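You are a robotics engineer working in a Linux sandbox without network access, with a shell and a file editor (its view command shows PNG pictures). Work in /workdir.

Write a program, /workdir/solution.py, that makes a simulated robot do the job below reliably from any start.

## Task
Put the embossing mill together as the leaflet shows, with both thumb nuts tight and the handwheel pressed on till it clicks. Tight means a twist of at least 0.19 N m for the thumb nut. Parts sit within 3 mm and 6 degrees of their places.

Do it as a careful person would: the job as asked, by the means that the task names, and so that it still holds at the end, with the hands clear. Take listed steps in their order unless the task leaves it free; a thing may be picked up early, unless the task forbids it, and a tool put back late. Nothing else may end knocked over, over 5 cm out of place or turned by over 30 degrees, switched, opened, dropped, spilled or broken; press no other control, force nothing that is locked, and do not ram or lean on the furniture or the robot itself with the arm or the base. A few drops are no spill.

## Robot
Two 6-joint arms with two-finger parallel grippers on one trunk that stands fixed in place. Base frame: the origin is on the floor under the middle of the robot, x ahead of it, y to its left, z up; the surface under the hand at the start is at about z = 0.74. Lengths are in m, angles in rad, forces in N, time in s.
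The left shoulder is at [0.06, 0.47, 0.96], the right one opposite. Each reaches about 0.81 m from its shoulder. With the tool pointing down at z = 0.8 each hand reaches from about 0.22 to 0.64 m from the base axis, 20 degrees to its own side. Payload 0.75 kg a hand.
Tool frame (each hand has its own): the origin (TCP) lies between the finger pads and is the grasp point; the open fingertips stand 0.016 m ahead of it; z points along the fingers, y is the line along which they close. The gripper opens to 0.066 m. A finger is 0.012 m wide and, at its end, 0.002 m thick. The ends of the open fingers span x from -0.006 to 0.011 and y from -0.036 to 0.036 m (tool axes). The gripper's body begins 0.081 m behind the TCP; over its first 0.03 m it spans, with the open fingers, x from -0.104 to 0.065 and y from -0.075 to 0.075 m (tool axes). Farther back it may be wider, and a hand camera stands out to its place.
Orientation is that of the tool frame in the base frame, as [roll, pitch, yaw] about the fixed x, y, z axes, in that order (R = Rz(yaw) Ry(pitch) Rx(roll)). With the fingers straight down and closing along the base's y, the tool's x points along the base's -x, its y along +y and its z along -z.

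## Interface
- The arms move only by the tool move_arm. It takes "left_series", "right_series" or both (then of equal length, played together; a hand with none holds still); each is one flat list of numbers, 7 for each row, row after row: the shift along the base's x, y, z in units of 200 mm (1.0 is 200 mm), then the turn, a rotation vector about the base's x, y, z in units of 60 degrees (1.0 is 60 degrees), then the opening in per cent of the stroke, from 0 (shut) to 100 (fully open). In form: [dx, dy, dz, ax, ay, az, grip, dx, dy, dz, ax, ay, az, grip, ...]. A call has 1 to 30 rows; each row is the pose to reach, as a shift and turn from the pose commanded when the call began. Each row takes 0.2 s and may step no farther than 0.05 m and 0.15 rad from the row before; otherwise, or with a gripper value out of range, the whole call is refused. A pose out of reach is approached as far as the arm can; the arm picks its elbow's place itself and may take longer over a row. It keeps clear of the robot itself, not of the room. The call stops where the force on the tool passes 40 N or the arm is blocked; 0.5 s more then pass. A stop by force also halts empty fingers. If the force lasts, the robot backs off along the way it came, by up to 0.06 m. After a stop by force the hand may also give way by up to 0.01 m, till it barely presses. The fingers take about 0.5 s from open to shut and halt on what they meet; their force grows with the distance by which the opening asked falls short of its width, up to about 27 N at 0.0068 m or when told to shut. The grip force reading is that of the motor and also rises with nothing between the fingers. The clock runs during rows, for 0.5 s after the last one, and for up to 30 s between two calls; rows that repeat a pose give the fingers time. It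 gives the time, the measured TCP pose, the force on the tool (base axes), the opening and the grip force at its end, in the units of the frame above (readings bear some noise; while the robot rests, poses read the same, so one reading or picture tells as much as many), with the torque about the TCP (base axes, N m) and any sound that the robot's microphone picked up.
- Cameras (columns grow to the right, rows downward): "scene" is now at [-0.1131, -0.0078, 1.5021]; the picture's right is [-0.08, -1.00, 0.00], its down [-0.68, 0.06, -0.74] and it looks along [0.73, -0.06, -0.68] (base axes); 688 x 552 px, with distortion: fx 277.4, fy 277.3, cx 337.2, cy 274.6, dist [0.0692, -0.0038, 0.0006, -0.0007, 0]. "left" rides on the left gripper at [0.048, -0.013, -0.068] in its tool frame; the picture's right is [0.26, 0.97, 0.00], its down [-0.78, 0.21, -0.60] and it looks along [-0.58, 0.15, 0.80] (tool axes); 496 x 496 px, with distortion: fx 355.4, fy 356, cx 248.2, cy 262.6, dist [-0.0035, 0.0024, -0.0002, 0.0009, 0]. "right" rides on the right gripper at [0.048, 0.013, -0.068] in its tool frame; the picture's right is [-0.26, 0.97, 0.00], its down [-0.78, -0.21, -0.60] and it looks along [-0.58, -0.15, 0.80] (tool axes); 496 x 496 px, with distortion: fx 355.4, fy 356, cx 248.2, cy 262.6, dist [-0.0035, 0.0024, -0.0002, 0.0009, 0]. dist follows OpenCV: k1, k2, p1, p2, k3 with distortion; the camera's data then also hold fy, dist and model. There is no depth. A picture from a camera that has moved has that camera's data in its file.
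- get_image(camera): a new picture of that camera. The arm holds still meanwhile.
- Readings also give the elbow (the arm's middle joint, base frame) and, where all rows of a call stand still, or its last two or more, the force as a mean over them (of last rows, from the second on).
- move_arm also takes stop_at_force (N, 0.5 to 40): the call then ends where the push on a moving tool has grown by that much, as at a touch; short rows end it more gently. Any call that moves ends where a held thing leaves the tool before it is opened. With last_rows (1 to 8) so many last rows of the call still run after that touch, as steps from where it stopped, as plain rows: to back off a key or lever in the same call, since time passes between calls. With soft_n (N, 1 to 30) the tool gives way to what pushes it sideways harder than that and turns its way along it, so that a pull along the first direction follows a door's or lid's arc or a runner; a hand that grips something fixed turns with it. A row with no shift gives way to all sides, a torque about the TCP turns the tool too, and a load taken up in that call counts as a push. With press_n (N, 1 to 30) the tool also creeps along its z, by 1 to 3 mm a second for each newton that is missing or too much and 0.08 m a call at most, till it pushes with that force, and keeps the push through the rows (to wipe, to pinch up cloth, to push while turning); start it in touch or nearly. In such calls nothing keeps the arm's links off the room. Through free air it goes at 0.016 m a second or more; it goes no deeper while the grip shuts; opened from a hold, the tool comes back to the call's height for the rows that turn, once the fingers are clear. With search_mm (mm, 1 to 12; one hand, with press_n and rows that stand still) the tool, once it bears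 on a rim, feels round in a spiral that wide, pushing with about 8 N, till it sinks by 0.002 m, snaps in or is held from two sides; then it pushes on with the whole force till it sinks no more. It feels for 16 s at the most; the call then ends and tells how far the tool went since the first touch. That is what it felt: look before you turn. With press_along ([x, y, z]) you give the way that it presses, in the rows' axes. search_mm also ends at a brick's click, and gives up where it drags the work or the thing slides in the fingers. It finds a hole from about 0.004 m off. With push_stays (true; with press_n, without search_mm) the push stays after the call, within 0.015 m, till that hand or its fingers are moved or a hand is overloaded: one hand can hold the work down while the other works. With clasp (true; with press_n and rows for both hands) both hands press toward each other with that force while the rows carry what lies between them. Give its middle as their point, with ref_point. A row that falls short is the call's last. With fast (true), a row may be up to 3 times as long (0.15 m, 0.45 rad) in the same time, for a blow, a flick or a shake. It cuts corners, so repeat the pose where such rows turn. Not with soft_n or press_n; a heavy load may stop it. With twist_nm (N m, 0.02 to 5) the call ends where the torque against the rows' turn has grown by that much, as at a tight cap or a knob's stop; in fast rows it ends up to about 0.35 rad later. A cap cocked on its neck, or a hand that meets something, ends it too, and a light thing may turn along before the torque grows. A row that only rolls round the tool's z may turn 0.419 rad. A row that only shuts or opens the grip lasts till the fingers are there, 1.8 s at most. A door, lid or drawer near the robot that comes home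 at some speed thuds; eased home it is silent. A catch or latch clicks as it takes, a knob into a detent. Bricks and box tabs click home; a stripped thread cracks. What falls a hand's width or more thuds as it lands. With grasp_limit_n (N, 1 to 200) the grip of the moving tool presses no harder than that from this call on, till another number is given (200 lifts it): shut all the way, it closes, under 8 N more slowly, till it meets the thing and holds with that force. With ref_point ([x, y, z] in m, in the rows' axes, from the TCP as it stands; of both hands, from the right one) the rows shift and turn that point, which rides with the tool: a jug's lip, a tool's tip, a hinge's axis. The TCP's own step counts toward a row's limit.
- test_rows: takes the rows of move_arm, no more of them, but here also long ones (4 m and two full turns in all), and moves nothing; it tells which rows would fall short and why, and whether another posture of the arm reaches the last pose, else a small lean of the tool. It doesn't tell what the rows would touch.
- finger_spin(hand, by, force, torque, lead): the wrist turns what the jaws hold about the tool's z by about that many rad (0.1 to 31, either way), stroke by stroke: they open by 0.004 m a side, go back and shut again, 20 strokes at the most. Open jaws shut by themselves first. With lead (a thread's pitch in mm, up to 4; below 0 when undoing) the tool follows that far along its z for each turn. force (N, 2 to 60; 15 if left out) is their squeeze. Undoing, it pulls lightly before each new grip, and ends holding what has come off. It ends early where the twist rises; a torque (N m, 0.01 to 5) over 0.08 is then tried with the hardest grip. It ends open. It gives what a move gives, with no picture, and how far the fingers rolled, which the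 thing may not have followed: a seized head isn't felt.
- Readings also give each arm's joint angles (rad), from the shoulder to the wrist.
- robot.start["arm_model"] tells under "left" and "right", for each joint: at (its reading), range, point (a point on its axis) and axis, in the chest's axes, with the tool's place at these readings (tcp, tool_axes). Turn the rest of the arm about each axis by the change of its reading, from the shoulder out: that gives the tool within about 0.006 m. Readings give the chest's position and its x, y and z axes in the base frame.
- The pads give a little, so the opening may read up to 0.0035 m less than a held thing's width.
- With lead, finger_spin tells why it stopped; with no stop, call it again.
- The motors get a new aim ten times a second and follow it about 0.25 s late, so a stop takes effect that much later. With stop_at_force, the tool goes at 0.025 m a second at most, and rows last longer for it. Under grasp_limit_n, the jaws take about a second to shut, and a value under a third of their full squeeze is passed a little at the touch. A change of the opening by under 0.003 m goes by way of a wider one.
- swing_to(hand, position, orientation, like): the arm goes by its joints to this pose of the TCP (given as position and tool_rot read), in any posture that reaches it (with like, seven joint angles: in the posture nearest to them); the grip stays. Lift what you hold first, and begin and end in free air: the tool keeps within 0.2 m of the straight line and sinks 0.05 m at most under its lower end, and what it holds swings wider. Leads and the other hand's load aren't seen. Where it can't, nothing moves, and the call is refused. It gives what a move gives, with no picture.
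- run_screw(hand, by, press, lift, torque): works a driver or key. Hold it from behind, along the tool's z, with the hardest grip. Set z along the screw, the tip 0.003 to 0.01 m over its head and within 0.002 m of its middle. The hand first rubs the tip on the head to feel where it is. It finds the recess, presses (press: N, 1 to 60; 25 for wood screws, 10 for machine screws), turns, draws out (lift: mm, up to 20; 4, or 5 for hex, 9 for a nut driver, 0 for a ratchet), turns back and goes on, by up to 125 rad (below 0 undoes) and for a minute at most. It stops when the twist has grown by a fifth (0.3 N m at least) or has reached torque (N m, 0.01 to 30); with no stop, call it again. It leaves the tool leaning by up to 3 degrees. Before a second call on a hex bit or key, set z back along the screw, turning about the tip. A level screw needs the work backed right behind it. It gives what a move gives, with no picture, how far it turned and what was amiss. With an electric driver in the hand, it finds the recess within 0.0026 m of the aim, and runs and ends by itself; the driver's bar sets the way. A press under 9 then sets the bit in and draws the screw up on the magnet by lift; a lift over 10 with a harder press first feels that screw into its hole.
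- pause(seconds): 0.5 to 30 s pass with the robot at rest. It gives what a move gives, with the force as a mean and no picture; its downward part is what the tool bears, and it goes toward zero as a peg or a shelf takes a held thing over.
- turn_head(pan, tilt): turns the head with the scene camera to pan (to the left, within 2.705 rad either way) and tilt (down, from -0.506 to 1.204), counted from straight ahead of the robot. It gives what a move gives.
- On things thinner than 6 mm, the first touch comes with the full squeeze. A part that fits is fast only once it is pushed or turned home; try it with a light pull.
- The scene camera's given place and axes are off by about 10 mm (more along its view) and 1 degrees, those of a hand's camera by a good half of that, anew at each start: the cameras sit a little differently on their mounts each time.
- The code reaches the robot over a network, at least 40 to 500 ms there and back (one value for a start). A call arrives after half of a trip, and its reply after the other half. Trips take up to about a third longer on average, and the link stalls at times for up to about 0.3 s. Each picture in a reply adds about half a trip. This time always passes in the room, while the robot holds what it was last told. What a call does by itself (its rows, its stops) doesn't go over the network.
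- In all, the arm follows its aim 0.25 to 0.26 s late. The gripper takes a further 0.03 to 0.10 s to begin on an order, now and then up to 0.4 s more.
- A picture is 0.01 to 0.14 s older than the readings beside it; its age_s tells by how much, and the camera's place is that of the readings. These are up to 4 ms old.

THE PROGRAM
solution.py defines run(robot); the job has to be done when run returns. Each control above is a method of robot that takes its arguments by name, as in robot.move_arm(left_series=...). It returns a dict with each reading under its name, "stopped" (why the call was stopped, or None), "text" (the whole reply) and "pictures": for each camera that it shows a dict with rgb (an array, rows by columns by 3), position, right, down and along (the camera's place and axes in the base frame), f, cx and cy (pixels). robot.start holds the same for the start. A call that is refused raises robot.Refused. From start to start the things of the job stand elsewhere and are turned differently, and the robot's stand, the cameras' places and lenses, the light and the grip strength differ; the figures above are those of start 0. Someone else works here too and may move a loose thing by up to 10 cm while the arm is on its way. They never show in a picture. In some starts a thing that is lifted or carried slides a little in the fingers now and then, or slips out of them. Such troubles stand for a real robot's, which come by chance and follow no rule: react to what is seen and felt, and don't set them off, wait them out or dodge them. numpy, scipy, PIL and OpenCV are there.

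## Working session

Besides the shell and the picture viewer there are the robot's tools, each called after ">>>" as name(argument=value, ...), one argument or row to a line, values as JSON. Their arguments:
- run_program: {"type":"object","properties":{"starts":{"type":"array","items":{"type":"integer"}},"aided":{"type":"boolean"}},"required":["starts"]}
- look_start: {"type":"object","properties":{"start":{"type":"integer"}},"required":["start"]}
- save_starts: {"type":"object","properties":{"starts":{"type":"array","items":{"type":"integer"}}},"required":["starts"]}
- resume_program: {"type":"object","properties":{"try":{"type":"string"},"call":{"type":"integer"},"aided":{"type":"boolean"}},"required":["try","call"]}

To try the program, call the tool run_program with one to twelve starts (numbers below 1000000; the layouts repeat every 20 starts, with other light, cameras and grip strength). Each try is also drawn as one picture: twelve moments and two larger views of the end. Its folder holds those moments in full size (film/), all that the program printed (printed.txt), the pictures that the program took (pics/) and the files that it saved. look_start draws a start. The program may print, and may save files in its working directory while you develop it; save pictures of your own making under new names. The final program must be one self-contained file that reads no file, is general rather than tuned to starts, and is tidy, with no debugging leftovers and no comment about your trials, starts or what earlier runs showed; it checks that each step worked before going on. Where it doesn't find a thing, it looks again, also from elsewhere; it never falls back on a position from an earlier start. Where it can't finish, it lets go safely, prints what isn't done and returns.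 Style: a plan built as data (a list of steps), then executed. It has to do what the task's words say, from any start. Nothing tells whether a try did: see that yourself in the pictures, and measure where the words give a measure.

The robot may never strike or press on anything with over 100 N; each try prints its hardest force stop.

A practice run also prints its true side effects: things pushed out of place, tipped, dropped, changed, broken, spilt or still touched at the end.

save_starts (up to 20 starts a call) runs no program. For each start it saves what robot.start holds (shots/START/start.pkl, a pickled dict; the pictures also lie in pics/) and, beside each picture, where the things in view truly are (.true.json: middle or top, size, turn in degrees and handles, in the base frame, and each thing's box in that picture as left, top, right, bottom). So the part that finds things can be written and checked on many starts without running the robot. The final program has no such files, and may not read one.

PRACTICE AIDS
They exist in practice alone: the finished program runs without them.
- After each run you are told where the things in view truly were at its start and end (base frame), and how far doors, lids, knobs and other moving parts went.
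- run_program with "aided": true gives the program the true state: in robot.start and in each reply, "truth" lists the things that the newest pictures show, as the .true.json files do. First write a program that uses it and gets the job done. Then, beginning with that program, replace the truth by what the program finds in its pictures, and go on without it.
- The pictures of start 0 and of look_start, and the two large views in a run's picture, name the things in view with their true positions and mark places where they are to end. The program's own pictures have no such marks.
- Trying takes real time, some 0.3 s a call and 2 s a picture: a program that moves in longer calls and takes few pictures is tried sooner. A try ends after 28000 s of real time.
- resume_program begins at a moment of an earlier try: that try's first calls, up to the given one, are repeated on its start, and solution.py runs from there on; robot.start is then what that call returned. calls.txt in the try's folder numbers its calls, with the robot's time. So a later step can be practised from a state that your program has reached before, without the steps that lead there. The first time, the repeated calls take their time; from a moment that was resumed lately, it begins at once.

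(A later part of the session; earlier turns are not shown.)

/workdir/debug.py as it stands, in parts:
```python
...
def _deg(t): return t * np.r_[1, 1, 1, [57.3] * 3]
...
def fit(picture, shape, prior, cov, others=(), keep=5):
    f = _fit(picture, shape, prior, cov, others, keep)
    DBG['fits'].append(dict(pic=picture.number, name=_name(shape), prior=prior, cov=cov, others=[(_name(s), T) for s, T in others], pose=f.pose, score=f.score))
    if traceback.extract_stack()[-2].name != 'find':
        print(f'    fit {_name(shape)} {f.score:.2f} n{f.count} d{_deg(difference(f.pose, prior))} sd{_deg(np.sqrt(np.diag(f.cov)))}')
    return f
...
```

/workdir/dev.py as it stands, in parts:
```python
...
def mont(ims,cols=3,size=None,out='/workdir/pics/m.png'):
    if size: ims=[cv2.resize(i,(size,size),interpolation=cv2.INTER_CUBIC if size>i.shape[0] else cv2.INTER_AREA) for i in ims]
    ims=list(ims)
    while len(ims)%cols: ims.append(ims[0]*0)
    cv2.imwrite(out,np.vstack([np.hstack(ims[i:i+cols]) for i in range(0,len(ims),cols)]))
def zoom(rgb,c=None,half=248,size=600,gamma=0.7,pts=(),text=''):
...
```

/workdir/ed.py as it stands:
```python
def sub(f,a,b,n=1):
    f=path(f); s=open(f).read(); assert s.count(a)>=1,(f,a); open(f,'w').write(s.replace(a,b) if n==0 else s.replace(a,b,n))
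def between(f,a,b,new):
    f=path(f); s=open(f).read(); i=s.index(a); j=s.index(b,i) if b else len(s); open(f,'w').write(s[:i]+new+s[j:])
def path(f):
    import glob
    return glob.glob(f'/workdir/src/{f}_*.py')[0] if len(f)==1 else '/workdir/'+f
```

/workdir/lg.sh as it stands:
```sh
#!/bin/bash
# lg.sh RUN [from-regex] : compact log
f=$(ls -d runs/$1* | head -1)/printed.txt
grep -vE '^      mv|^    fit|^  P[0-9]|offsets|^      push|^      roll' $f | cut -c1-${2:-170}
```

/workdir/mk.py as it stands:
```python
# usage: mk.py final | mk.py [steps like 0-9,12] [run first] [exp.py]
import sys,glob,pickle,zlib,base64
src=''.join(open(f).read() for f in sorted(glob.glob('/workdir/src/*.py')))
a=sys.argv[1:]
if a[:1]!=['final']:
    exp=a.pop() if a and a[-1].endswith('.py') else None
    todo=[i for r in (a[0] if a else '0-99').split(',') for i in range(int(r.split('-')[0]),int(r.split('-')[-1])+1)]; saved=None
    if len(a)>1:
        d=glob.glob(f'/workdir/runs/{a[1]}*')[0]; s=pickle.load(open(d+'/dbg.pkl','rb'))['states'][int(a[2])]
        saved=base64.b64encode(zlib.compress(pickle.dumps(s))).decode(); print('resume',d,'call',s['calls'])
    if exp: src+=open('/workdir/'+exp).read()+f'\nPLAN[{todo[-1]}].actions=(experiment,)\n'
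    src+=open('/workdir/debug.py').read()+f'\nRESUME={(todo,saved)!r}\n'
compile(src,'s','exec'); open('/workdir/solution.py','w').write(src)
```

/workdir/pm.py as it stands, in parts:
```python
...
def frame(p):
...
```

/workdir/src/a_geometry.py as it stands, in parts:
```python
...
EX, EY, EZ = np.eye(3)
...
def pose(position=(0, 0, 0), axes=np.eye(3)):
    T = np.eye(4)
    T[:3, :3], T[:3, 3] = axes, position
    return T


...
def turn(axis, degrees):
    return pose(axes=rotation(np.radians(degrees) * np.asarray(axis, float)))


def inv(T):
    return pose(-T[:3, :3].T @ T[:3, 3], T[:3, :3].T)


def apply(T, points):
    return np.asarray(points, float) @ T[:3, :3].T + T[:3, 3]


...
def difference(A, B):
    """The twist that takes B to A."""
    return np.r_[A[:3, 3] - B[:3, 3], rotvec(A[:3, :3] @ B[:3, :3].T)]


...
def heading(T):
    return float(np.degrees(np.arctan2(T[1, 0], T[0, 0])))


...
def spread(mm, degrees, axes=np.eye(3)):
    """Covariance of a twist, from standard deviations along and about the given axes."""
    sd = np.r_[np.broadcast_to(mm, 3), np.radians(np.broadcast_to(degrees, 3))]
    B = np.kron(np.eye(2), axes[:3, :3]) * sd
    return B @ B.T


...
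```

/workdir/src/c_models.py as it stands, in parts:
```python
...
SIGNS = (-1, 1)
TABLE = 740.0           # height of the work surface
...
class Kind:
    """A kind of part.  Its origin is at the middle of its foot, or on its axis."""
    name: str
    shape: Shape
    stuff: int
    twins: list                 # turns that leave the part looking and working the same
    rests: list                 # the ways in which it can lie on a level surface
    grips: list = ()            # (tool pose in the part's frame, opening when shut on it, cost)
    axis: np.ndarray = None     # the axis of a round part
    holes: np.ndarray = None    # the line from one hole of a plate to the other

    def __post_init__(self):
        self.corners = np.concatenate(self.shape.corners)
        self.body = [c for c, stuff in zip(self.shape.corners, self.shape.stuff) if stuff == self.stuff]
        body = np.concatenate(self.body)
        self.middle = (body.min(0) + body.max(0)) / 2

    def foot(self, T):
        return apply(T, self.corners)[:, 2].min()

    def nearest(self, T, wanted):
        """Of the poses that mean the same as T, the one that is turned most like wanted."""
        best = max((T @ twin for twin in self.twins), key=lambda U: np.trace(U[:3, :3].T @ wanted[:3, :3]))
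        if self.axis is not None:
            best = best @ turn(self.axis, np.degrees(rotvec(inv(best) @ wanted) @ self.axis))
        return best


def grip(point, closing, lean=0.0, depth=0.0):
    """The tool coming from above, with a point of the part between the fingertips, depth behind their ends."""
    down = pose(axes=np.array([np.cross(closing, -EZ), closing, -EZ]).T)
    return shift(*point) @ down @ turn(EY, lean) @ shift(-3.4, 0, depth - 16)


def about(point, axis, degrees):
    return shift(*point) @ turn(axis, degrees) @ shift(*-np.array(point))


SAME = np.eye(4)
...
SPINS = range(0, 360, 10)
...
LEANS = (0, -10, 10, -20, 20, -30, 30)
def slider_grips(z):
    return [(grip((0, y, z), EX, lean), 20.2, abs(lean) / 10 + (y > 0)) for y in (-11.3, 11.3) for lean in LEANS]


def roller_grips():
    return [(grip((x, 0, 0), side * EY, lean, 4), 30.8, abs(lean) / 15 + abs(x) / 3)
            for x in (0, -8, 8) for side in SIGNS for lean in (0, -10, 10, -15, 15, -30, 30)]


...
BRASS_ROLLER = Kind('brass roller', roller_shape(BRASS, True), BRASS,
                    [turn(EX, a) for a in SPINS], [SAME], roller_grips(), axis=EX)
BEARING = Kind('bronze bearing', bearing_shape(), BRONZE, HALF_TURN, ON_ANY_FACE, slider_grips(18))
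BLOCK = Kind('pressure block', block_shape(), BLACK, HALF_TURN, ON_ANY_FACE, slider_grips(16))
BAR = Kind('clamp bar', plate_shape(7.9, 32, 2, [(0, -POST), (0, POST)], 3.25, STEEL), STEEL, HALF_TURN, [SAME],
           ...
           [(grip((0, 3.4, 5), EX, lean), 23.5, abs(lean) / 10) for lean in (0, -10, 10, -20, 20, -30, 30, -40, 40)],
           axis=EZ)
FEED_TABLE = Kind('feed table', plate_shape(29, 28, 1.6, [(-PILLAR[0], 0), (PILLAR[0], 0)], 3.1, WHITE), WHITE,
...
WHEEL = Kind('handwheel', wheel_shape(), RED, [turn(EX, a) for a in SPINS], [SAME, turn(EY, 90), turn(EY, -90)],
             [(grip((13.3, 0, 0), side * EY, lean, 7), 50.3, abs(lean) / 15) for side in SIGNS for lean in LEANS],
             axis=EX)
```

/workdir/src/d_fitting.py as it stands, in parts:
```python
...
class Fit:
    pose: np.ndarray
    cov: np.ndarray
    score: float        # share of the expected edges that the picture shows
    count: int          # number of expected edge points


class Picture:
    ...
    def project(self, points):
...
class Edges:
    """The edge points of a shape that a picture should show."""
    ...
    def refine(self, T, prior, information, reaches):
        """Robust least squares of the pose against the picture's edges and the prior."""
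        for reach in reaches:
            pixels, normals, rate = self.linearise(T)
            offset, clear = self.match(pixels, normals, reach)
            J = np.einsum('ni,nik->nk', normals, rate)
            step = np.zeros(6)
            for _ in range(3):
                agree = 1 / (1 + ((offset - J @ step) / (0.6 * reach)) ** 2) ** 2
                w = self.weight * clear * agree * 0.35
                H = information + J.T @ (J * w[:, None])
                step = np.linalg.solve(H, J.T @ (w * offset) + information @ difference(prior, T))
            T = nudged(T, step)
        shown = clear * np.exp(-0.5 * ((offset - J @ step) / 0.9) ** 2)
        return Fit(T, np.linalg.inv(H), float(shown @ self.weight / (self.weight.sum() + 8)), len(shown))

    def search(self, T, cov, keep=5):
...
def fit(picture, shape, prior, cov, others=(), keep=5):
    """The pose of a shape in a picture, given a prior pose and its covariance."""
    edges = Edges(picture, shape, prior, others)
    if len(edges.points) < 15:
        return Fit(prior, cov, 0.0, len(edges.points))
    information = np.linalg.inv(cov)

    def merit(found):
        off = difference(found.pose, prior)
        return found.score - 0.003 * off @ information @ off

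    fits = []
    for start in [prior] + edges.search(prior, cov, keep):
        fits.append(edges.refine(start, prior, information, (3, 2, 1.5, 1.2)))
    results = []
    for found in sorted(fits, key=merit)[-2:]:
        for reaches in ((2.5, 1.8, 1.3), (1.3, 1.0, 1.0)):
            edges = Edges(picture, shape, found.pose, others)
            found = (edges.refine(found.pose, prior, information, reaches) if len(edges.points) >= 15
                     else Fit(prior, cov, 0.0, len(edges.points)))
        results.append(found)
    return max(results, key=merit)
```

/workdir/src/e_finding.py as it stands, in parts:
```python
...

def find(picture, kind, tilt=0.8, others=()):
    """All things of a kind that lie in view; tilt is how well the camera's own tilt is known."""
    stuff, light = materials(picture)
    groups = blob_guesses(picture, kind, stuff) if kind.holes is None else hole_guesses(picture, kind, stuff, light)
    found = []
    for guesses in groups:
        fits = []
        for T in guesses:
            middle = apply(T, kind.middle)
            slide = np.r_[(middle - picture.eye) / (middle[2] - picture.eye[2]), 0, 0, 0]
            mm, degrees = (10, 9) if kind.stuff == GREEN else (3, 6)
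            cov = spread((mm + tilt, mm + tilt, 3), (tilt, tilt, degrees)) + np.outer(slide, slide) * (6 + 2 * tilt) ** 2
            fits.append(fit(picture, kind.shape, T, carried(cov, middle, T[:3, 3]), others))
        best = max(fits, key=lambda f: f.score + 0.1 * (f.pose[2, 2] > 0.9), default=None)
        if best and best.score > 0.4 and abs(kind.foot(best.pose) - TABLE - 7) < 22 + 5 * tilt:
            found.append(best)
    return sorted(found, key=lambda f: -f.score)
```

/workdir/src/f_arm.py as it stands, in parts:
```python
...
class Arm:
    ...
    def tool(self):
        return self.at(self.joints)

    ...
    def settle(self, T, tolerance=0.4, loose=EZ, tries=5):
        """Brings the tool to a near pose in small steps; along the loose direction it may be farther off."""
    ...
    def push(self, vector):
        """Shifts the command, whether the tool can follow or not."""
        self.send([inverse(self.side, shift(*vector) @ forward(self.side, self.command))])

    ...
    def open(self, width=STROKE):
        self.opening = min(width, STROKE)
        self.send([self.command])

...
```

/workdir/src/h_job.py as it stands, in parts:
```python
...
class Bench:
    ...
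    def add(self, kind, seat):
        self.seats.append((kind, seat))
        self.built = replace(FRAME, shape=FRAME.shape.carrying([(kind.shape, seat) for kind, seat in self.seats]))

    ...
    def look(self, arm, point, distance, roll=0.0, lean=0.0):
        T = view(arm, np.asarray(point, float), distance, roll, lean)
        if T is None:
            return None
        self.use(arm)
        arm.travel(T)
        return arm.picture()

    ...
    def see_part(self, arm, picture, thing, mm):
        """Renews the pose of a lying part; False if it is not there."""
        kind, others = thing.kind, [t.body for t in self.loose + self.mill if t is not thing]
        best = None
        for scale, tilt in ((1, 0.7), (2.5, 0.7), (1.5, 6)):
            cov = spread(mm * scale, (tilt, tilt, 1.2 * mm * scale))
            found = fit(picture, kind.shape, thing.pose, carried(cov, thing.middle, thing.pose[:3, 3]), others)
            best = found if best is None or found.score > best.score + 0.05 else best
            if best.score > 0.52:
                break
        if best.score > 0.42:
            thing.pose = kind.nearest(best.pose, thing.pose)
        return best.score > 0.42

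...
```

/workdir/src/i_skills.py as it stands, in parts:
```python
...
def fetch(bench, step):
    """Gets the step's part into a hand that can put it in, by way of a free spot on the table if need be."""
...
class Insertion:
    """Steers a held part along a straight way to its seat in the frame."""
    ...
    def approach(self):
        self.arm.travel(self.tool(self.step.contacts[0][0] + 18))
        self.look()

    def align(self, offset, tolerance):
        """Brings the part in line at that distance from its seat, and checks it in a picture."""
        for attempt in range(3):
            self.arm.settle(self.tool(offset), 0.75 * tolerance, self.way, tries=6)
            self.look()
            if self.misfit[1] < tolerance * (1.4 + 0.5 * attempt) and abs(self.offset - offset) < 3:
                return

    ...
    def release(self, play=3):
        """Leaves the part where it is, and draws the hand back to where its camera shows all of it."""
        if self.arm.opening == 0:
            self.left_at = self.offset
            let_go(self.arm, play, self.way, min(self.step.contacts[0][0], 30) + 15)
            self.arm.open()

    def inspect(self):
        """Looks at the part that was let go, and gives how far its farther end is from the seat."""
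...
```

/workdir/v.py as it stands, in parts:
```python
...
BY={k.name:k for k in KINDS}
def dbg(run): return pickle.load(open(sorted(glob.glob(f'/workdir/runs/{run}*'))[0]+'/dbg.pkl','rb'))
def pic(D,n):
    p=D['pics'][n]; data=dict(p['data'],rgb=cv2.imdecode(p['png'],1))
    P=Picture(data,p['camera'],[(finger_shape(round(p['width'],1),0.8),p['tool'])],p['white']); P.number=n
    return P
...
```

View /workdir/pics/m.png

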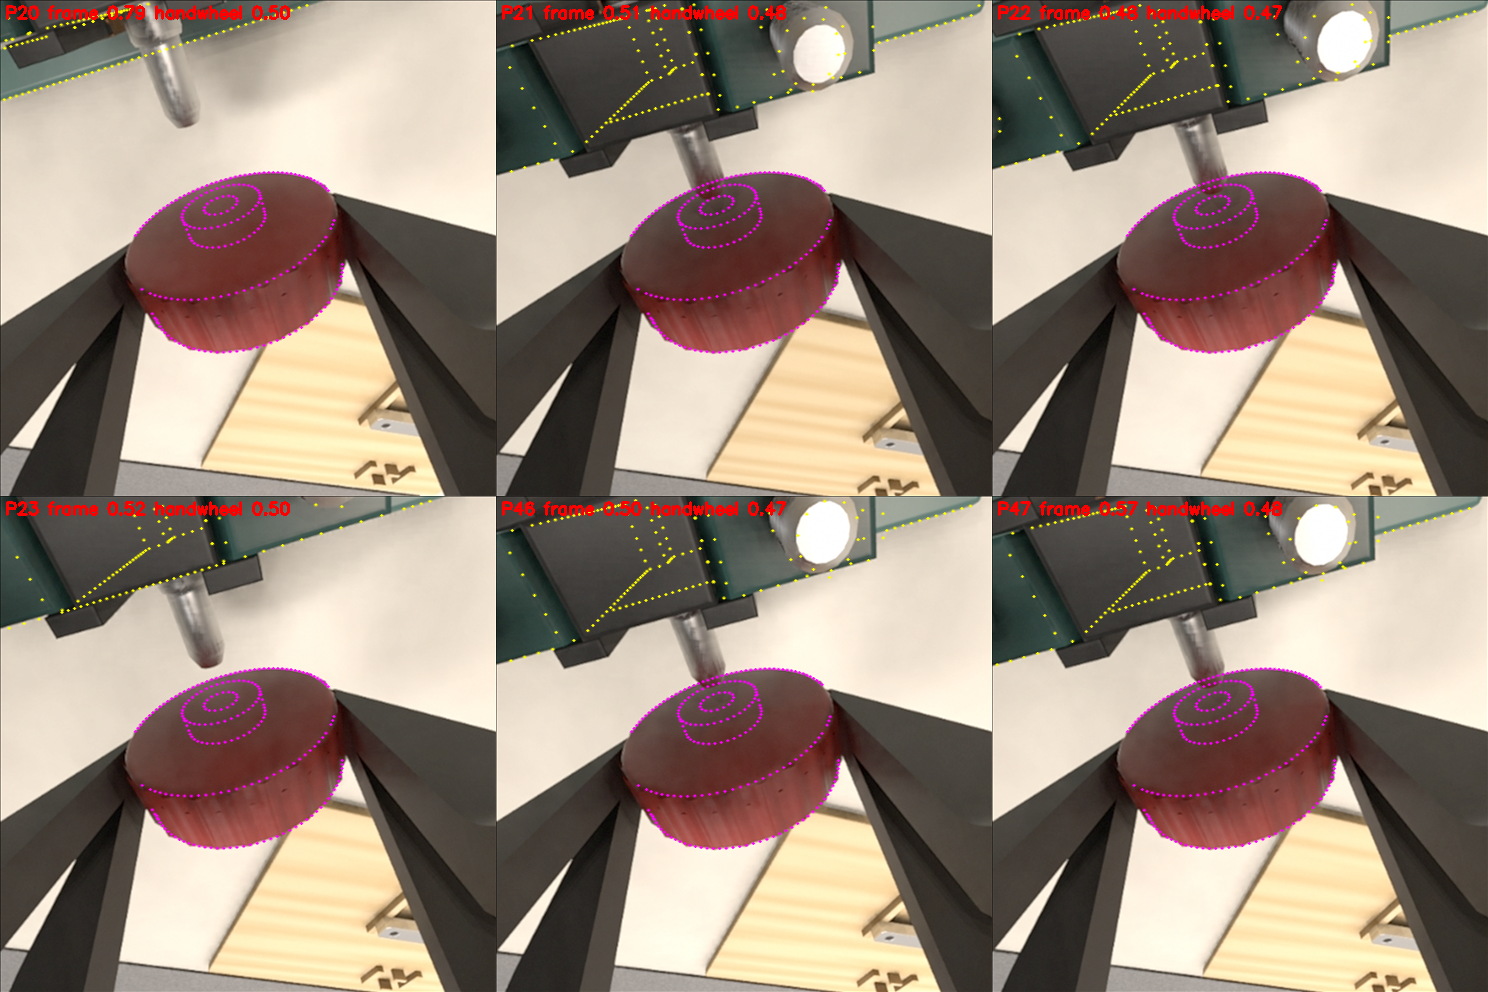

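```bash
cd /workdir; python3 - <<'EOF'
from v import *
for side in SIGNS: print(side, grip((13.3,0,0), side*EY, 0, 7)[:3,0])
EOF
python3 - <<'EOF'
from ed import *
sub('c',"""             [(grip((13.3, 0, 0), side * EY, lean, 7), 50.3, abs(lean) / 15) for side in SIGNS for lean in LEANS],
             axis=EX)""","""             [(grip((13.3, 0, 0), -EY, lean, 7), 50.3, abs(lean) / 15) for lean in LEANS], axis=EX)""")
EOF
cat > ex1.py <<'EOF'

def experiment(bench, step):
    ins = bench.insertion = Insertion(bench, fetch(bench, step), step); arm = ins.arm
    ins.approach()
    ins.align(20, 0.7)
    def say(t):
        off = difference(inv(ins.frame) @ arm.tool @ arm.hold, ins.seat)
        print('   ', t, _deg(off), 'F', inv(ins.frame)[:3,:3] @ arm.reply[arm.side + '_contact_force'], 'lag', ((arm.command - arm.joints) * 1000).round())
    arm.settle(ins.tool(17), 0.5, ins.way); say('near')
    for k in range(22):
        aside = (ins.frame @ ins.seat - arm.tool @ arm.hold)[:3, 3]; aside -= ins.way * (aside @ ins.way)
        arm.push(np.clip(0.7 * aside, -1, 1) - 2 * ins.way); say(k)
        if k % 5 == 4: ins.look(); print('   frame', ins.frame[:2,3], heading(ins.frame))
        if 'click' in arm.reply['text']: print(arm.reply['text']); break
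    ins.look()
    ins.release(8); ins.inspect()
EOF
python3 mk.py 14 024 14 ex1.py
```

```text
-1 [1. 0. 0.]
1 [-1.  0.  0.]
resume /workdir/runs/024_start0 call 408
```

>>> resume_program(
  try="024_start0",
  call=408,
)

```text
start 0: the program ran to its end; ended at 823 s after 75 calls; force stops 0; side effects: none; picture: runs/025_start0/film.png
truly, at the start (base frame, m): mill frame middle [0.528, -0.072, 0.797], turned -82.0 degrees; rubber roller middle [0.676, 0.172, 0.764], turned -180.0 degrees; brass roller middle [0.606, 0.161, 0.764], turned -180.0 degrees; bronze bearing middle [0.495, -0.225, 0.762], turned -90.0 degrees; pressure block middle [0.495, -0.34, 0.76], turned -90.0 degrees; clamp bar middle [0.58, -0.23, 0.758], turned -90.0 degrees; feed table middle [0.509, 0.226, 0.758], turned -90.0 degrees; bronze bearing middle [0.495, -0.282, 0.762], turned -90.0 degrees; pressure block middle [0.495, -0.397, 0.76], turned -90.0 degrees; clamp bar middle [0.58, -0.285, 0.758], turned -90.0 degrees; feed table middle [0.509, 0.116, 0.758], turned -90.0 degrees; thumb nut middle [0.665, -0.232, 0.755], turned 90.0 degrees; thumb nut middle [0.665, -0.294, 0.755], turned 90.0 degrees; handwheel middle [0.619, -0.381, 0.774], turned 0.0 degrees; bearing board middle [0.58, -0.31, 0.749], turned -90.0 degrees; roller board middle [0.584, 0.171, 0.747], turned -90.0 degrees
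truly, at the end (base frame, m): mill frame middle [0.334, -0.027, 0.797], turned -58.0 degrees; rubber roller middle [0.334, -0.026, 0.78], turned -148.0 degrees; brass roller middle [0.339, -0.035, 0.812], turned -148.0 degrees; bronze bearing middle [0.305, 0.02, 0.799], turned -58.0 degrees; pressure block middle [0.363, -0.074, 0.824], turned -58.0 degrees; clamp bar middle [0.58, -0.23, 0.758], turned -90.0 degrees; feed table middle [0.376, 0.0, 0.791], turned -58.0 degrees; bronze bearing middle [0.363, -0.074, 0.799], turned -58.0 degrees; pressure block middle [0.304, 0.02, 0.824], turned 122.0 degrees; clamp bar middle [0.58, -0.285, 0.758], turned -90.0 degrees; feed table middle [0.292, -0.053, 0.791], turned -58.0 degrees; handwheel middle [0.401, -0.14, 0.751], turned 112.0 degrees; roller board middle [0.581, 0.172, 0.747], turned -90.0 degrees; bearing board middle [0.58, -0.31, 0.749], turned -90.0 degrees
] sd[0.13 0.2  0.28 0.64 1.05 0.38]
    fit handwheel 0.73 n112 d[ 0.01 -0.01  0.05  0.09  0.06  0.03] sd[0.13 0.23 0.33 0.66 1.05 0.38]
   => along 11.42 (12.4) aside 3.52 off [11.44 -0.67 -3.44 -0.25 -1.16 -2.87]
   frame [333.42 -29.69] -58.34263385513704
      push [-0.66  1.94  1.  ] c469 tool [ 379.43 -108.89  818.16] F [4.2, -7.5, -3.0]
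    20 [11.14 -1.37 -3.16 -0.42 -1.28 -2.96] F [ 8.58 -0.38 -3.01] lag [ 66. -23. -15.  16.   3.   7.]
      push [-0.24  2.2   1.  ] c470 tool [ 379.19 -108.84  819.08] F [2.8, -11.0, -2.5]
    21 [10.99 -1.59 -2.27 -0.59 -1.4  -2.93] F [10.83 -3.41 -2.5 ] lag [ 68. -20. -20.  17.   1.  10.]
  P9 right call 471 tool [ 379.19 -108.84  819.08] w 50.7
    fit mill frame 0.60 n293 d[-0.4   0.18 -0.72  0.18 -0.33  0.11] sd[0.2  0.14 0.2  0.13 0.1  0.11]
    fit handwheel 0.73 n113 d[-0.   -0.01  0.01  0.02  0.01 -0.  ] sd[0.13 0.2  0.28 0.64 1.05 0.38]
    fit handwheel 0.73 n113 d[ 0.   -0.02  0.02  0.03  0.01 -0.  ] sd[0.13 0.23 0.33 0.65 1.05 0.38]
   => along 11.35 (12.4) aside 2.68 off [11.37 -1.17 -2.01 -0.6  -1.44 -3.04]
      mv r c474 err [ 1.21 -0.72 -0.31  0.03  0.04 -0.21] F [4.8, 4.3, -1.3] w 65.7
  P10 right call 476 tool [ 396.87 -137.17  819.37] w 65.7
    fit mill frame 0.54 n314 d[-0.11 -0.95 -0.88 -0.18 -0.13  0.19] sd[0.24 0.29 0.34 0.21 0.18 0.16]
    fit handwheel 0.10 n164 d[-4.72 -0.32  2.08 -0.   -0.02 -1.13] sd[0.44 0.66 0.63 1.41 1.47 1.31]
    fit handwheel 0.22 n164 d[-6.71  0.75  5.69 -4.68 -2.9   3.34] sd[0.31 0.53 0.4  3.56 4.91 1.33]
handwheel: the handwheel is not in its place
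      mv contact r c477 err [-1.44 -2.15 -2.55 -0.53  0.39 -0.62] F [-0.6, -0.7, -3.3] w 65.7
      mv r c480 err [-2.65 -0.77  0.11 -0.32  0.11 -0.09] F [0.6, 1.6, -2.9] w 65.7
  P11 right call 481 tool [ 237.98  -90.63 1025.11] w 65.7
    fit mill frame 0.58 n700 d[ 0.63  3.31 -0.45  0.3  -0.02 -0.12] sd[0.34 0.31 0.67 0.24 0.24 0.22]
   offsets [  9.59   4.7    2.43 -49.41  13.7   17.23] [  2.78  -5.14  16.67 -22.03 -15.11 -21.48] [332.72 -28.73 -58.18]
      mv r c482 err [-0.63  0.52  1.71  0.21 -0.18 -0.04] F [3.3, 5.6, 0.7] w 65.7
  P12 right call 483 tool [ 285.65 -126.34  971.29] w 65.7
   loose [('clamp bar', 581, -291, 753, -90), ('clamp bar', 581, -235, 754, -90), ('thumb nut', 664, -300, 755, 0), ('thumb nut', 664, -239, 755, 0), ('handwheel', 399, -141, 749, -31)]
handwheel: no grip gets the handwheel from where it lies to its place
Not done: handwheel
END 483 calls, 13 pictures, 161 s real, 10 s cpu
```

```bash
cd /workdir; ./lg.sh 025 200 | head -50; python3 v.py 025 3 4 5:110 6:110 9 10
```

```text
=== step 14 handwheel: call 408, t 717.4, 84 s real, 1 s cpu
 pick handwheel at [ 616.49 -391.04  774.68] by right cost 1.0 grip [11.51  0.    9.45] leans [14, 10]
   shut 50.7 27.3
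   => along 31.72 (32.3) aside 7.81 off [31.72  1.31  7.21  0.62 -1.45 -0.13]
   => along 20.36 (20.5) aside 0.53 off [20.36  0.34  0.42 -0.04 -0.14 -0.39]
    near [16.62  0.89 -0.05  0.55 -0.06  0.15] F [0.37 1.54 0.29] lag [-3. -4. -5.  2. -0.  3.]
    0 [16.62  0.88 -0.24  0.54 -0.06  0.15] F [-0.42  1.79  0.49] lag [ 1. -5. -3.  2. -1.  7.]
    1 [15.28 -0.19 -1.03  0.51 -0.08  0.31] F [-1.26  2.91  1.08] lag [ 3. -6. -6.  1.  0. 11.]
    2 [13.4  -0.78 -1.49  0.41 -0.1   0.16] F [ 0.55 -2.34  0.81] lag [ 3. -7. -9.  1.  2.  9.]
    3 [12.35 -1.41 -1.47  0.23 -0.1   0.03] F [ 1.27 -4.79 -0.47] lag [  4.  -6. -14.  -1.   3.  10.]
    4 [12.06 -0.29 -0.12  0.15 -0.1  -0.25] F [ 2.23 -7.03 -0.16] lag [  8.  -5. -15.  -1.   2.   9.]
   => along 12.05 (12.2) aside 0.51 off [12.05 -0.25 -0.42  0.17 -0.27 -0.11]
   frame [333.21 -30.05] -58.32605522974955
    5 [11.85  0.01 -0.33  0.23 -0.36 -0.09] F [ 3.14 -6.52 -0.26] lag [ 11.  -4. -17.   1.   3.  11.]
    6 [11.32  0.05 -0.33  0.22 -0.43 -0.24] F [ 2.71 -6.84 -0.36] lag [ 13.  -3. -19.   1.   4.  11.]
    7 [11.38  1.04 -0.47  0.19 -0.48 -0.46] F [ 3.27 -6.13 -0.66] lag [ 18.  -5. -16.   2.   2.  11.]
    8 [11.34  1.11 -0.46  0.11 -0.56 -0.64] F [ 4.17 -2.58 -0.38] lag [ 21.  -7. -14.   4.  -0.  10.]
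    9 [11.4   1.22 -0.55  0.07 -0.56 -0.87] F [ 3.47 -2.37  0.21] lag [ 26.  -9. -12.   3.  -1.  11.]
   => along 11.67 (12.0) aside 1.21 off [11.67  1.23  0.14  0.14 -0.7  -0.98]
   frame [332.79 -29.8 ] -58.223640359173686
    10 [11.61  1.37  0.09  0.09 -0.79 -1.16] F [ 3.57 -2.21  0.22] lag [ 30. -10.  -9.   5.  -4.  10.]
    11 [11.53  1.46  0.08  0.1  -0.89 -1.26] F [ 5.5  -0.23  1.01] lag [ 33. -12.  -6.   7.  -6.  10.]
    12 [11.52  1.61 -0.01  0.1  -0.93 -1.39] F [5.67 0.61 1.11] lag [ 38. -13.  -3.   8.  -8.  11.]
    13 [11.51  1.78 -0.21  0.18 -1.   -1.55] F [5.08 1.57 2.2 ] lag [ 42. -15.  -1.  10.  -8.  12.]
    14 [11.39  2.17 -0.62  0.27 -1.02 -1.95] F [5.08 4.04 1.79] lag [ 46. -17.   1.  10.  -6.   9.]
   => along 11.51 (12.1) aside 2.19 off [11.51  2.07 -0.91  0.26 -1.09 -1.92]
   frame [332.77 -29.53] -58.227375831912234
    15 [11.5   1.53 -1.9   0.26 -1.11 -2.11] F [5.95 6.2  1.19] lag [ 50. -20.   0.  10.  -2.  11.]
    16 [11.43  1.16 -2.07  0.2  -1.19 -2.41] F [5.44 6.51 0.99] lag [ 54. -23.   1.  11.  -2.   9.]
    17 [11.41  0.2  -2.68 -0.   -1.33 -2.65] F [ 6.16  7.47 -0.41] lag [ 57. -25.  -1.  12.  -2.   7.]
    18 [11.39 -0.23 -2.88 -0.07 -1.39 -2.8 ] F [ 7.34  5.57 -1.4 ] lag [ 60. -25.  -5.  12.   1.   8.]
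    19 [11.54 -0.47 -2.87 -0.17 -1.56 -3.01] F [ 8.67  2.38 -3.18] lag [ 63. -25.  -9.  15.   2.   7.]
   => along 11.42 (12.4) aside 3.52 off [11.44 -0.67 -3.44 -0.25 -1.16 -2.87]
   frame [333.42 -29.69] -58.34263385513704
    20 [11.14 -1.37 -3.16 -0.42 -1.28 -2.96] F [ 8.58 -0.38 -3.01] lag [ 66. -23. -15.  16.   3.   7.]
    21 [10.99 -1.59 -2.27 -0.59 -1.4  -2.93] F [10.83 -3.41 -2.5 ] lag [ 68. -20. -20.  17.   1.  10.]
   => along 11.35 (12.4) aside 2.68 off [11.37 -1.17 -2.01 -0.6  -1.44 -3.04]
handwheel: the handwheel is not in its place
   loose [('clamp bar', 581, -291, 753, -90), ('clamp bar', 581, -235, 754, -90), ('thumb nut', 664, -300, 755, 0), ('thumb nut', 664, -239, 755, 0), ('handwheel', 399, -141, 749, -31)]
handwheel: no grip gets the handwheel from where it lies to its place
Not done: handwheel
END 483 calls, 13 pictures, 161 s real, 10 s cpu
```

View /workdir/pics/m.png

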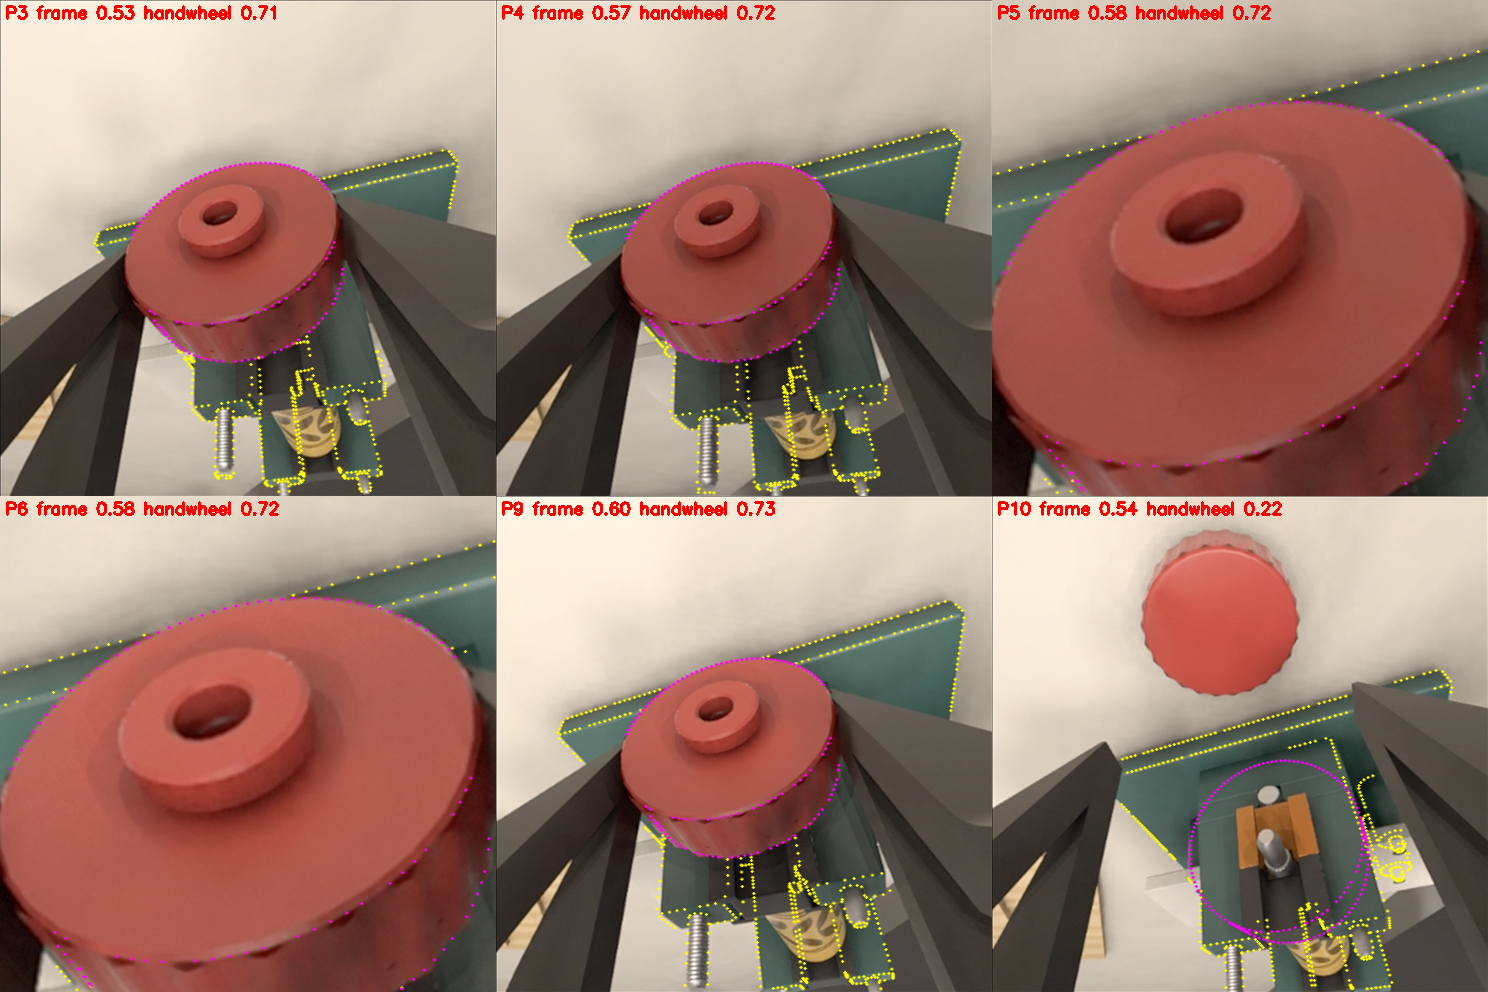

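```bash
cd /workdir; cat > t.py <<'EOF'
from v import *
ims=[]
for run,n,c in (('019_start0',11,None),('025',0,None),('025',1,None),('024',17,None),('024',18,None),('025',12,None)):
    D=dbg(run); P=pic(D,n)
    fs=[f for f in D['fits'] if f['pic']==n and f['name']=='handwheel']
    if not fs: print(run,n,'none'); continue
    f=max(fs,key=lambda f:f['score']); T=f['pose']; mid=apply(T,WHEEL.middle)
    flip=T@about(WHEEL.middle+2.6*EX,EZ,180)
    g=fit(P,WHEEL.shape,flip,spread(2,2))
    print(run,n,f['score'],g.score,T[:3,0],g.pose[:3,3])
    half=40*355/np.linalg.norm(P.eye-mid)*1.2
    e=Edges(P,WHEEL.shape,g.pose)
    ims.append(zoom(P.rgb,P.project(mid),half,480,0.6,[(P.project(apply(g.pose,e.points))[::2],(255,255,0))]))
mont(ims,3)
EOF
python3 t.py; python3 - <<'EOF'
import json
for s in range(20):
    for t in json.load(open(f'/workdir/shots/{s}/pics/000_scene.true.json'))['things']:
        if t['name']=='handwheel': print(s,t['centre'],t['yaw'],t['tilt'],end=' | ')
EOF
```

```text
019_start0 11 0.6590755420781943 0.63611036682459 [0.02 1.   0.  ] [ 616.77 -375.23  774.61]
025 0 0.649700067568213 0.6598016402224515 [-0.    1.   -0.01] [ 615.81 -373.17  772.86]
025 1 0.5927023545704404 0.5646935480303411 [-0.01  1.   -0.01] [ 614.85 -373.24  772.51]
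024 17 0.5319272535557503 0.7204911658312544 [0.   1.   0.01] [ 615.83 -376.69  774.12]
024 18 0.5119463058490306 0.645092050389783 [-0.    1.    0.02] [ 615.43 -376.08  773.3 ]
025 12 0.7888819266338426 0.6413922372884158 [ 0. -0.  1.] [ 399.3  -141.54  765.21]
0 [0.619, -0.381, 0.774] 0.0 90 | 1 [0.619, -0.381, 0.774] 0.0 90 | 2 [0.619, -0.381, 0.774] 0.0 90 | 3 [0.626, -0.38, 0.774] 0.0 90 | 4 [0.619, -0.381, 0.774] 0.0 90 | 5 [0.623, -0.38, 0.774] 1.0 90 | 6 [0.619, -0.381, 0.774] 0.0 90 | 7 [0.619, -0.381, 0.774] 0.0 90 | 8 [0.619, -0.381, 0.774] 0.0 90 | 9 [0.619, -0.381, 0.774] 0.0 90 | 10 [0.619, -0.381, 0.774] 0.0 90 | 11 [0.619, -0.381, 0.774] 0.0 90 | 12 [0.619, -0.381, 0.774] 0.0 90 | 13 [0.619, -0.381, 0.774] 0.0 90 | 14 [0.619, -0.381, 0.774] 0.0 90 | 15 [0.619, -0.381, 0.774] 0.0 90 | 16 [0.619, -0.381, 0.774] 0.0 90 | 17 [0.625, -0.378, 0.774] 1.0 90 | 18 [0.619, -0.381, 0.774] 0.0 90 | 19 [0.619, -0.381, 0.774] 0.0 90 | 
```

View /workdir/pics/m.png

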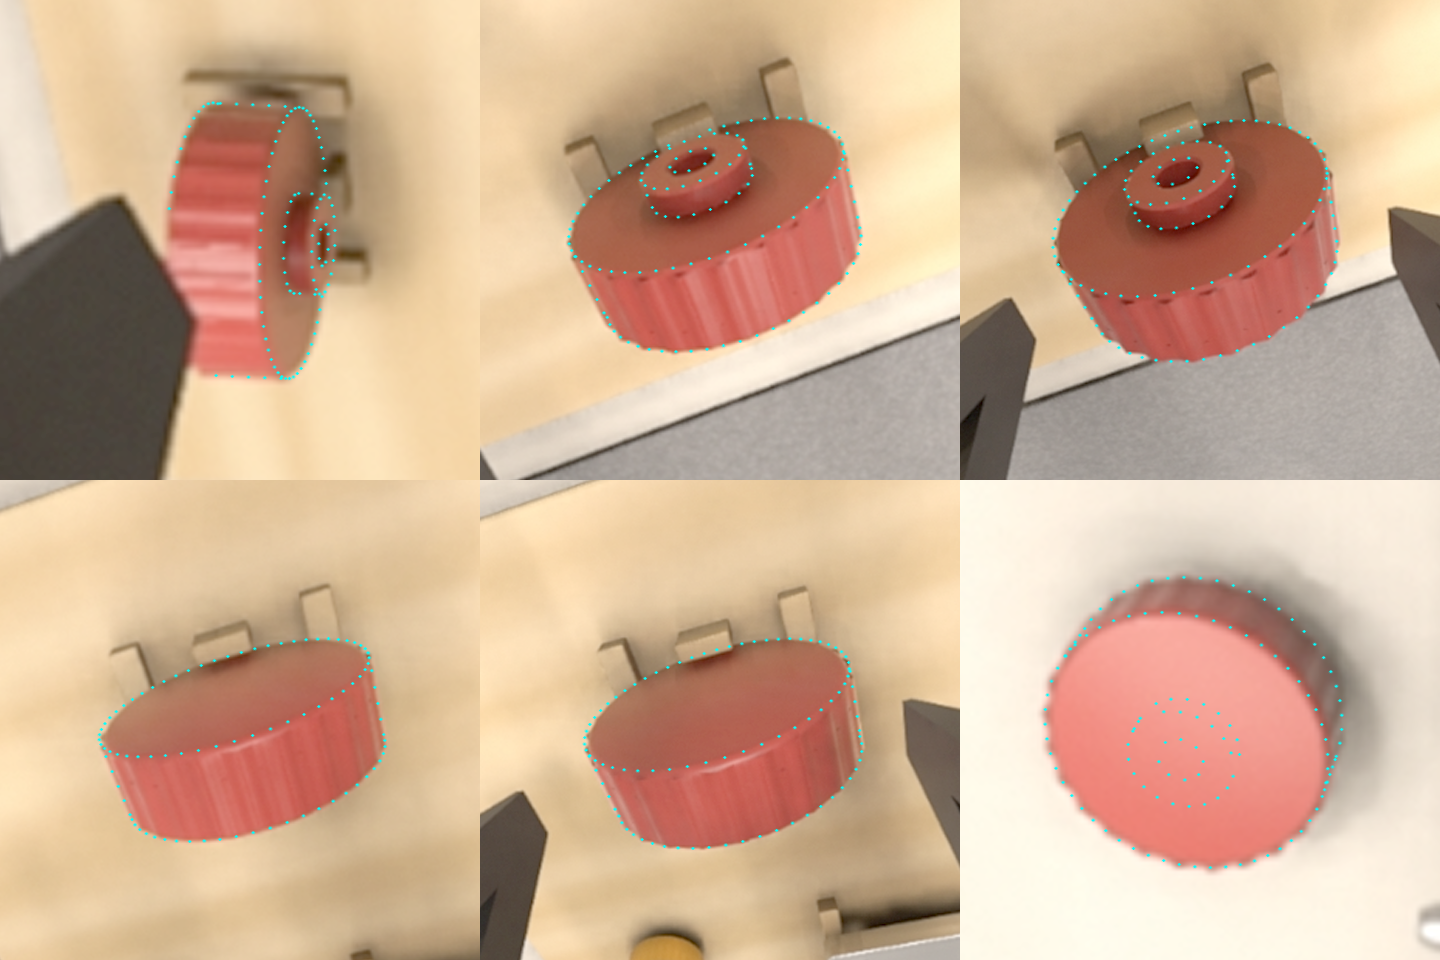

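```bash
cd /workdir; python3 - <<'EOF'
from ed import *
sub('d',"""    count: int          # number of expected edge points
""","""    evidence: float     # edges shown, less those missed; it tells poses apart that show different edges
""")
sub('d',"float(shown @ self.weight / (self.weight.sum() + 8)), len(shown))","float(shown @ self.weight / (self.weight.sum() + 8)),\n                   float((shown - 0.3) @ self.weight))")
sub('d',"Fit(prior, cov, 0.0, len(edges.points))","Fit(prior, cov, 0.0, -np.inf)",0)
sub('debug.py',"n{f.count}","e{f.evidence:.0f}")
sub('c',"""    holes: np.ndarray = None    # the line from one hole of a plate to the other
""","""    holes: np.ndarray = None    # the line from one hole of a plate to the other
    flip: np.ndarray = None     # a turn that leaves the part looking much the same, though it is not
""")
sub('c',"[turn(EX, a) for a in SPINS], [SAME], roller_grips(), axis=EX)","[turn(EX, a) for a in SPINS], [SAME], roller_grips(), axis=EX, flip=turn(EZ, 180))")
sub('c',"slider_grips(18))","slider_grips(18),\n               flip=about((0, 0, 13.5), EX, 180))")
sub('c',"slider_grips(16))","slider_grips(16),\n             flip=about((0, 0, 11.6), EX, 180))")
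sub('c',"           axis=EZ)","           axis=EZ, flip=about((0, 0, 9.5), EX, 180))")
sub('c',"for lean in LEANS], axis=EX)","for lean in LEANS],\n             axis=EX, flip=about((13.3, 0, 0), EZ, 180))")
EOF
cat > t.py <<'EOF'
from v import *
for run in ('019_start0','019_start3','020','023','024','025'):
    D=dbg(run); seen=set()
    for f in sorted(D['fits'],key=lambda f:(f['pic'],-f['score'])):
        k=BY.get(f['name'])
        if k is None or k.flip is None or (f['pic'],k.name) in seen or f['score']<0.4 or D['pics'][f['pic']]['width']<60: continue
        seen.add((f['pic'],k.name)); P=pic(D,f['pic']); others=[(BY[n].shape,T) for n,T in f['others'] if n in BY]
        a=fit(P,k.shape,f['pose'],spread(1,1),others); b=fit(P,k.shape,f['pose']@k.flip,spread(1,1),others)
        print(run,f['pic'],k.name,f'dist {np.linalg.norm(P.eye-a.pose[:3,3]):.0f} {a.score:.2f} {b.score:.2f} ev {a.evidence:.0f} {b.evidence:.0f}')
EOF
python3 t.py
```

```text
019_start0 11 thumb nut dist 363 0.72 0.57 ev 50 39
019_start0 11 handwheel dist 329 0.66 0.63 ev 41 48
019_start0 11 bronze bearing dist 299 0.63 0.49 ev 88 45
019_start0 11 pressure block dist 309 0.60 0.47 ev 67 41
019_start0 12 brass roller dist 314 0.59 0.52 ev 85 64
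019_start0 35 bronze bearing dist 162 0.62 0.59 ev 67 62
019_start0 36 bronze bearing dist 130 0.65 0.59 ev 82 64
019_start0 42 bronze bearing dist 172 0.63 0.58 ev 52 42
019_start0 43 bronze bearing dist 165 0.62 0.61 ev 71 66
019_start0 44 bronze bearing dist 129 0.65 0.59 ev 81 65
019_start0 49 bronze bearing dist 168 0.56 0.57 ev 44 41
019_start0 50 brass roller dist 150 0.68 0.62 ev 92 74
019_start0 51 brass roller dist 118 0.70 0.65 ev 94 77
019_start0 57 brass roller dist 133 0.67 0.62 ev 89 71
019_start0 58 pressure block dist 162 0.73 0.60 ev 72 62
019_start0 59 pressure block dist 128 0.66 0.57 ev 71 58
019_start0 64 pressure block dist 144 0.64 0.53 ev 56 48
019_start0 65 pressure block dist 166 0.62 0.55 ev 41 39
019_start0 66 pressure block dist 130 0.70 0.54 ev 73 51
019_start0 72 pressure block dist 144 0.59 0.43 ev 35 25
019_start3 11 handwheel dist 337 0.72 0.67 ev 49 55
019_start3 11 thumb nut dist 377 0.75 0.59 ev 52 42
019_start3 11 bronze bearing dist 306 0.65 0.52 ev 94 53
019_start3 11 pressure block dist 296 0.61 0.51 ev 69 51
019_start3 12 brass roller dist 315 0.68 0.58 ev 106 78
020 14 thumb nut dist 156 0.72 0.51 ev 52 32
020 15 thumb nut dist 122 0.70 0.47 ev 45 25
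020 17 thumb nut dist 160 0.75 0.57 ev 54 37
020 18 thumb nut dist 121 0.58 0.40 ev 34 15
023 8 thumb nut dist 158 0.75 0.53 ev 55 35
023 9 thumb nut dist 122 0.73 0.49 ev 48 28
023 11 thumb nut dist 158 0.78 0.60 ev 58 41
023 12 thumb nut dist 122 0.75 0.54 ev 53 34
023 25 thumb nut dist 134 0.78 0.58 ev 57 39
024 17 handwheel dist 147 0.54 0.68 ev 41 52
024 18 handwheel dist 106 0.51 0.64 ev 38 48
025 0 handwheel dist 154 0.66 0.66 ev 52 66
025 1 handwheel dist 116 0.60 0.56 ev 43 50
025 12 handwheel dist 337 0.80 0.63 ev 80 68
```

```bash
cd /workdir; python3 - <<'EOF'
from ed import *
sub('e','''def find(picture, kind''','''def right_way_round(picture, kind, found, others):
    """The fit, or that of the flipped part if the picture speaks for it."""
    if kind.flip is None:
        return found
    rival = fit(picture, kind.shape, found.pose @ kind.flip, spread(1, 1), others, keep=2)
    return rival if rival.evidence > 1.08 * found.evidence + 1 else found


def find(picture, kind''')
sub('e',"""        best = max(fits, key=lambda f: f.score + 0.1 * (f.pose[2, 2] > 0.9), default=None)
        if best and best.score > 0.4 and abs(kind.foot(best.pose) - TABLE - 7) < 22 + 5 * tilt:
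            found.append(best)""","""        best = max(fits, key=lambda f: f.evidence * (1.15 if f.pose[2, 2] > 0.9 else 1), default=None)
        if best and best.score > 0.4 and abs(kind.foot(best.pose) - TABLE - 7) < 22 + 5 * tilt:
            found.append(right_way_round(picture, kind, best, others))""")
sub('h',"thing.pose = kind.nearest(best.pose, thing.pose)","thing.pose = kind.nearest(right_way_round(picture, kind, best, others).pose, thing.pose)")
sub('debug.py',"!= 'find':","not in ('find', 'right_way_round'):")
EOF
cat > ex1.py <<'EOF'

def experiment(bench, step):
    ins = bench.insertion = Insertion(bench, fetch(bench, step), step); arm = ins.arm
    ins.approach()
    ins.align(20, 0.7)
    def say(t):
        off = difference(inv(ins.frame) @ arm.tool @ arm.hold, ins.seat)
        print('   ', t, _deg(off), 'F', inv(ins.frame)[:3,:3] @ arm.reply[arm.side + '_contact_force'], 'lag', ((arm.command - arm.joints) * 1000).round())
    arm.settle(ins.tool(17), 0.5, ins.way); say('near')
    for k in range(30):
        aside = (ins.frame @ ins.seat - arm.tool @ arm.hold)[:3, 3]; aside -= ins.way * (aside @ ins.way)
        arm.push(np.clip(0.5 * aside, -1, 1) - (2 if k < 6 else 4) * ins.way); say(k)
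        if k % 5 == 4: ins.look(); print('   frame', ins.frame[:2,3], heading(ins.frame))
        if 'click' in arm.reply['text']: print(arm.reply['text'], list(arm.reply)); break
    ins.look()
    if ins.offset < 8: ins.release(8); ins.inspect()
EOF
python3 mk.py 14 024 14 ex1.py
```

```text
resume /workdir/runs/024_start0 call 408
```

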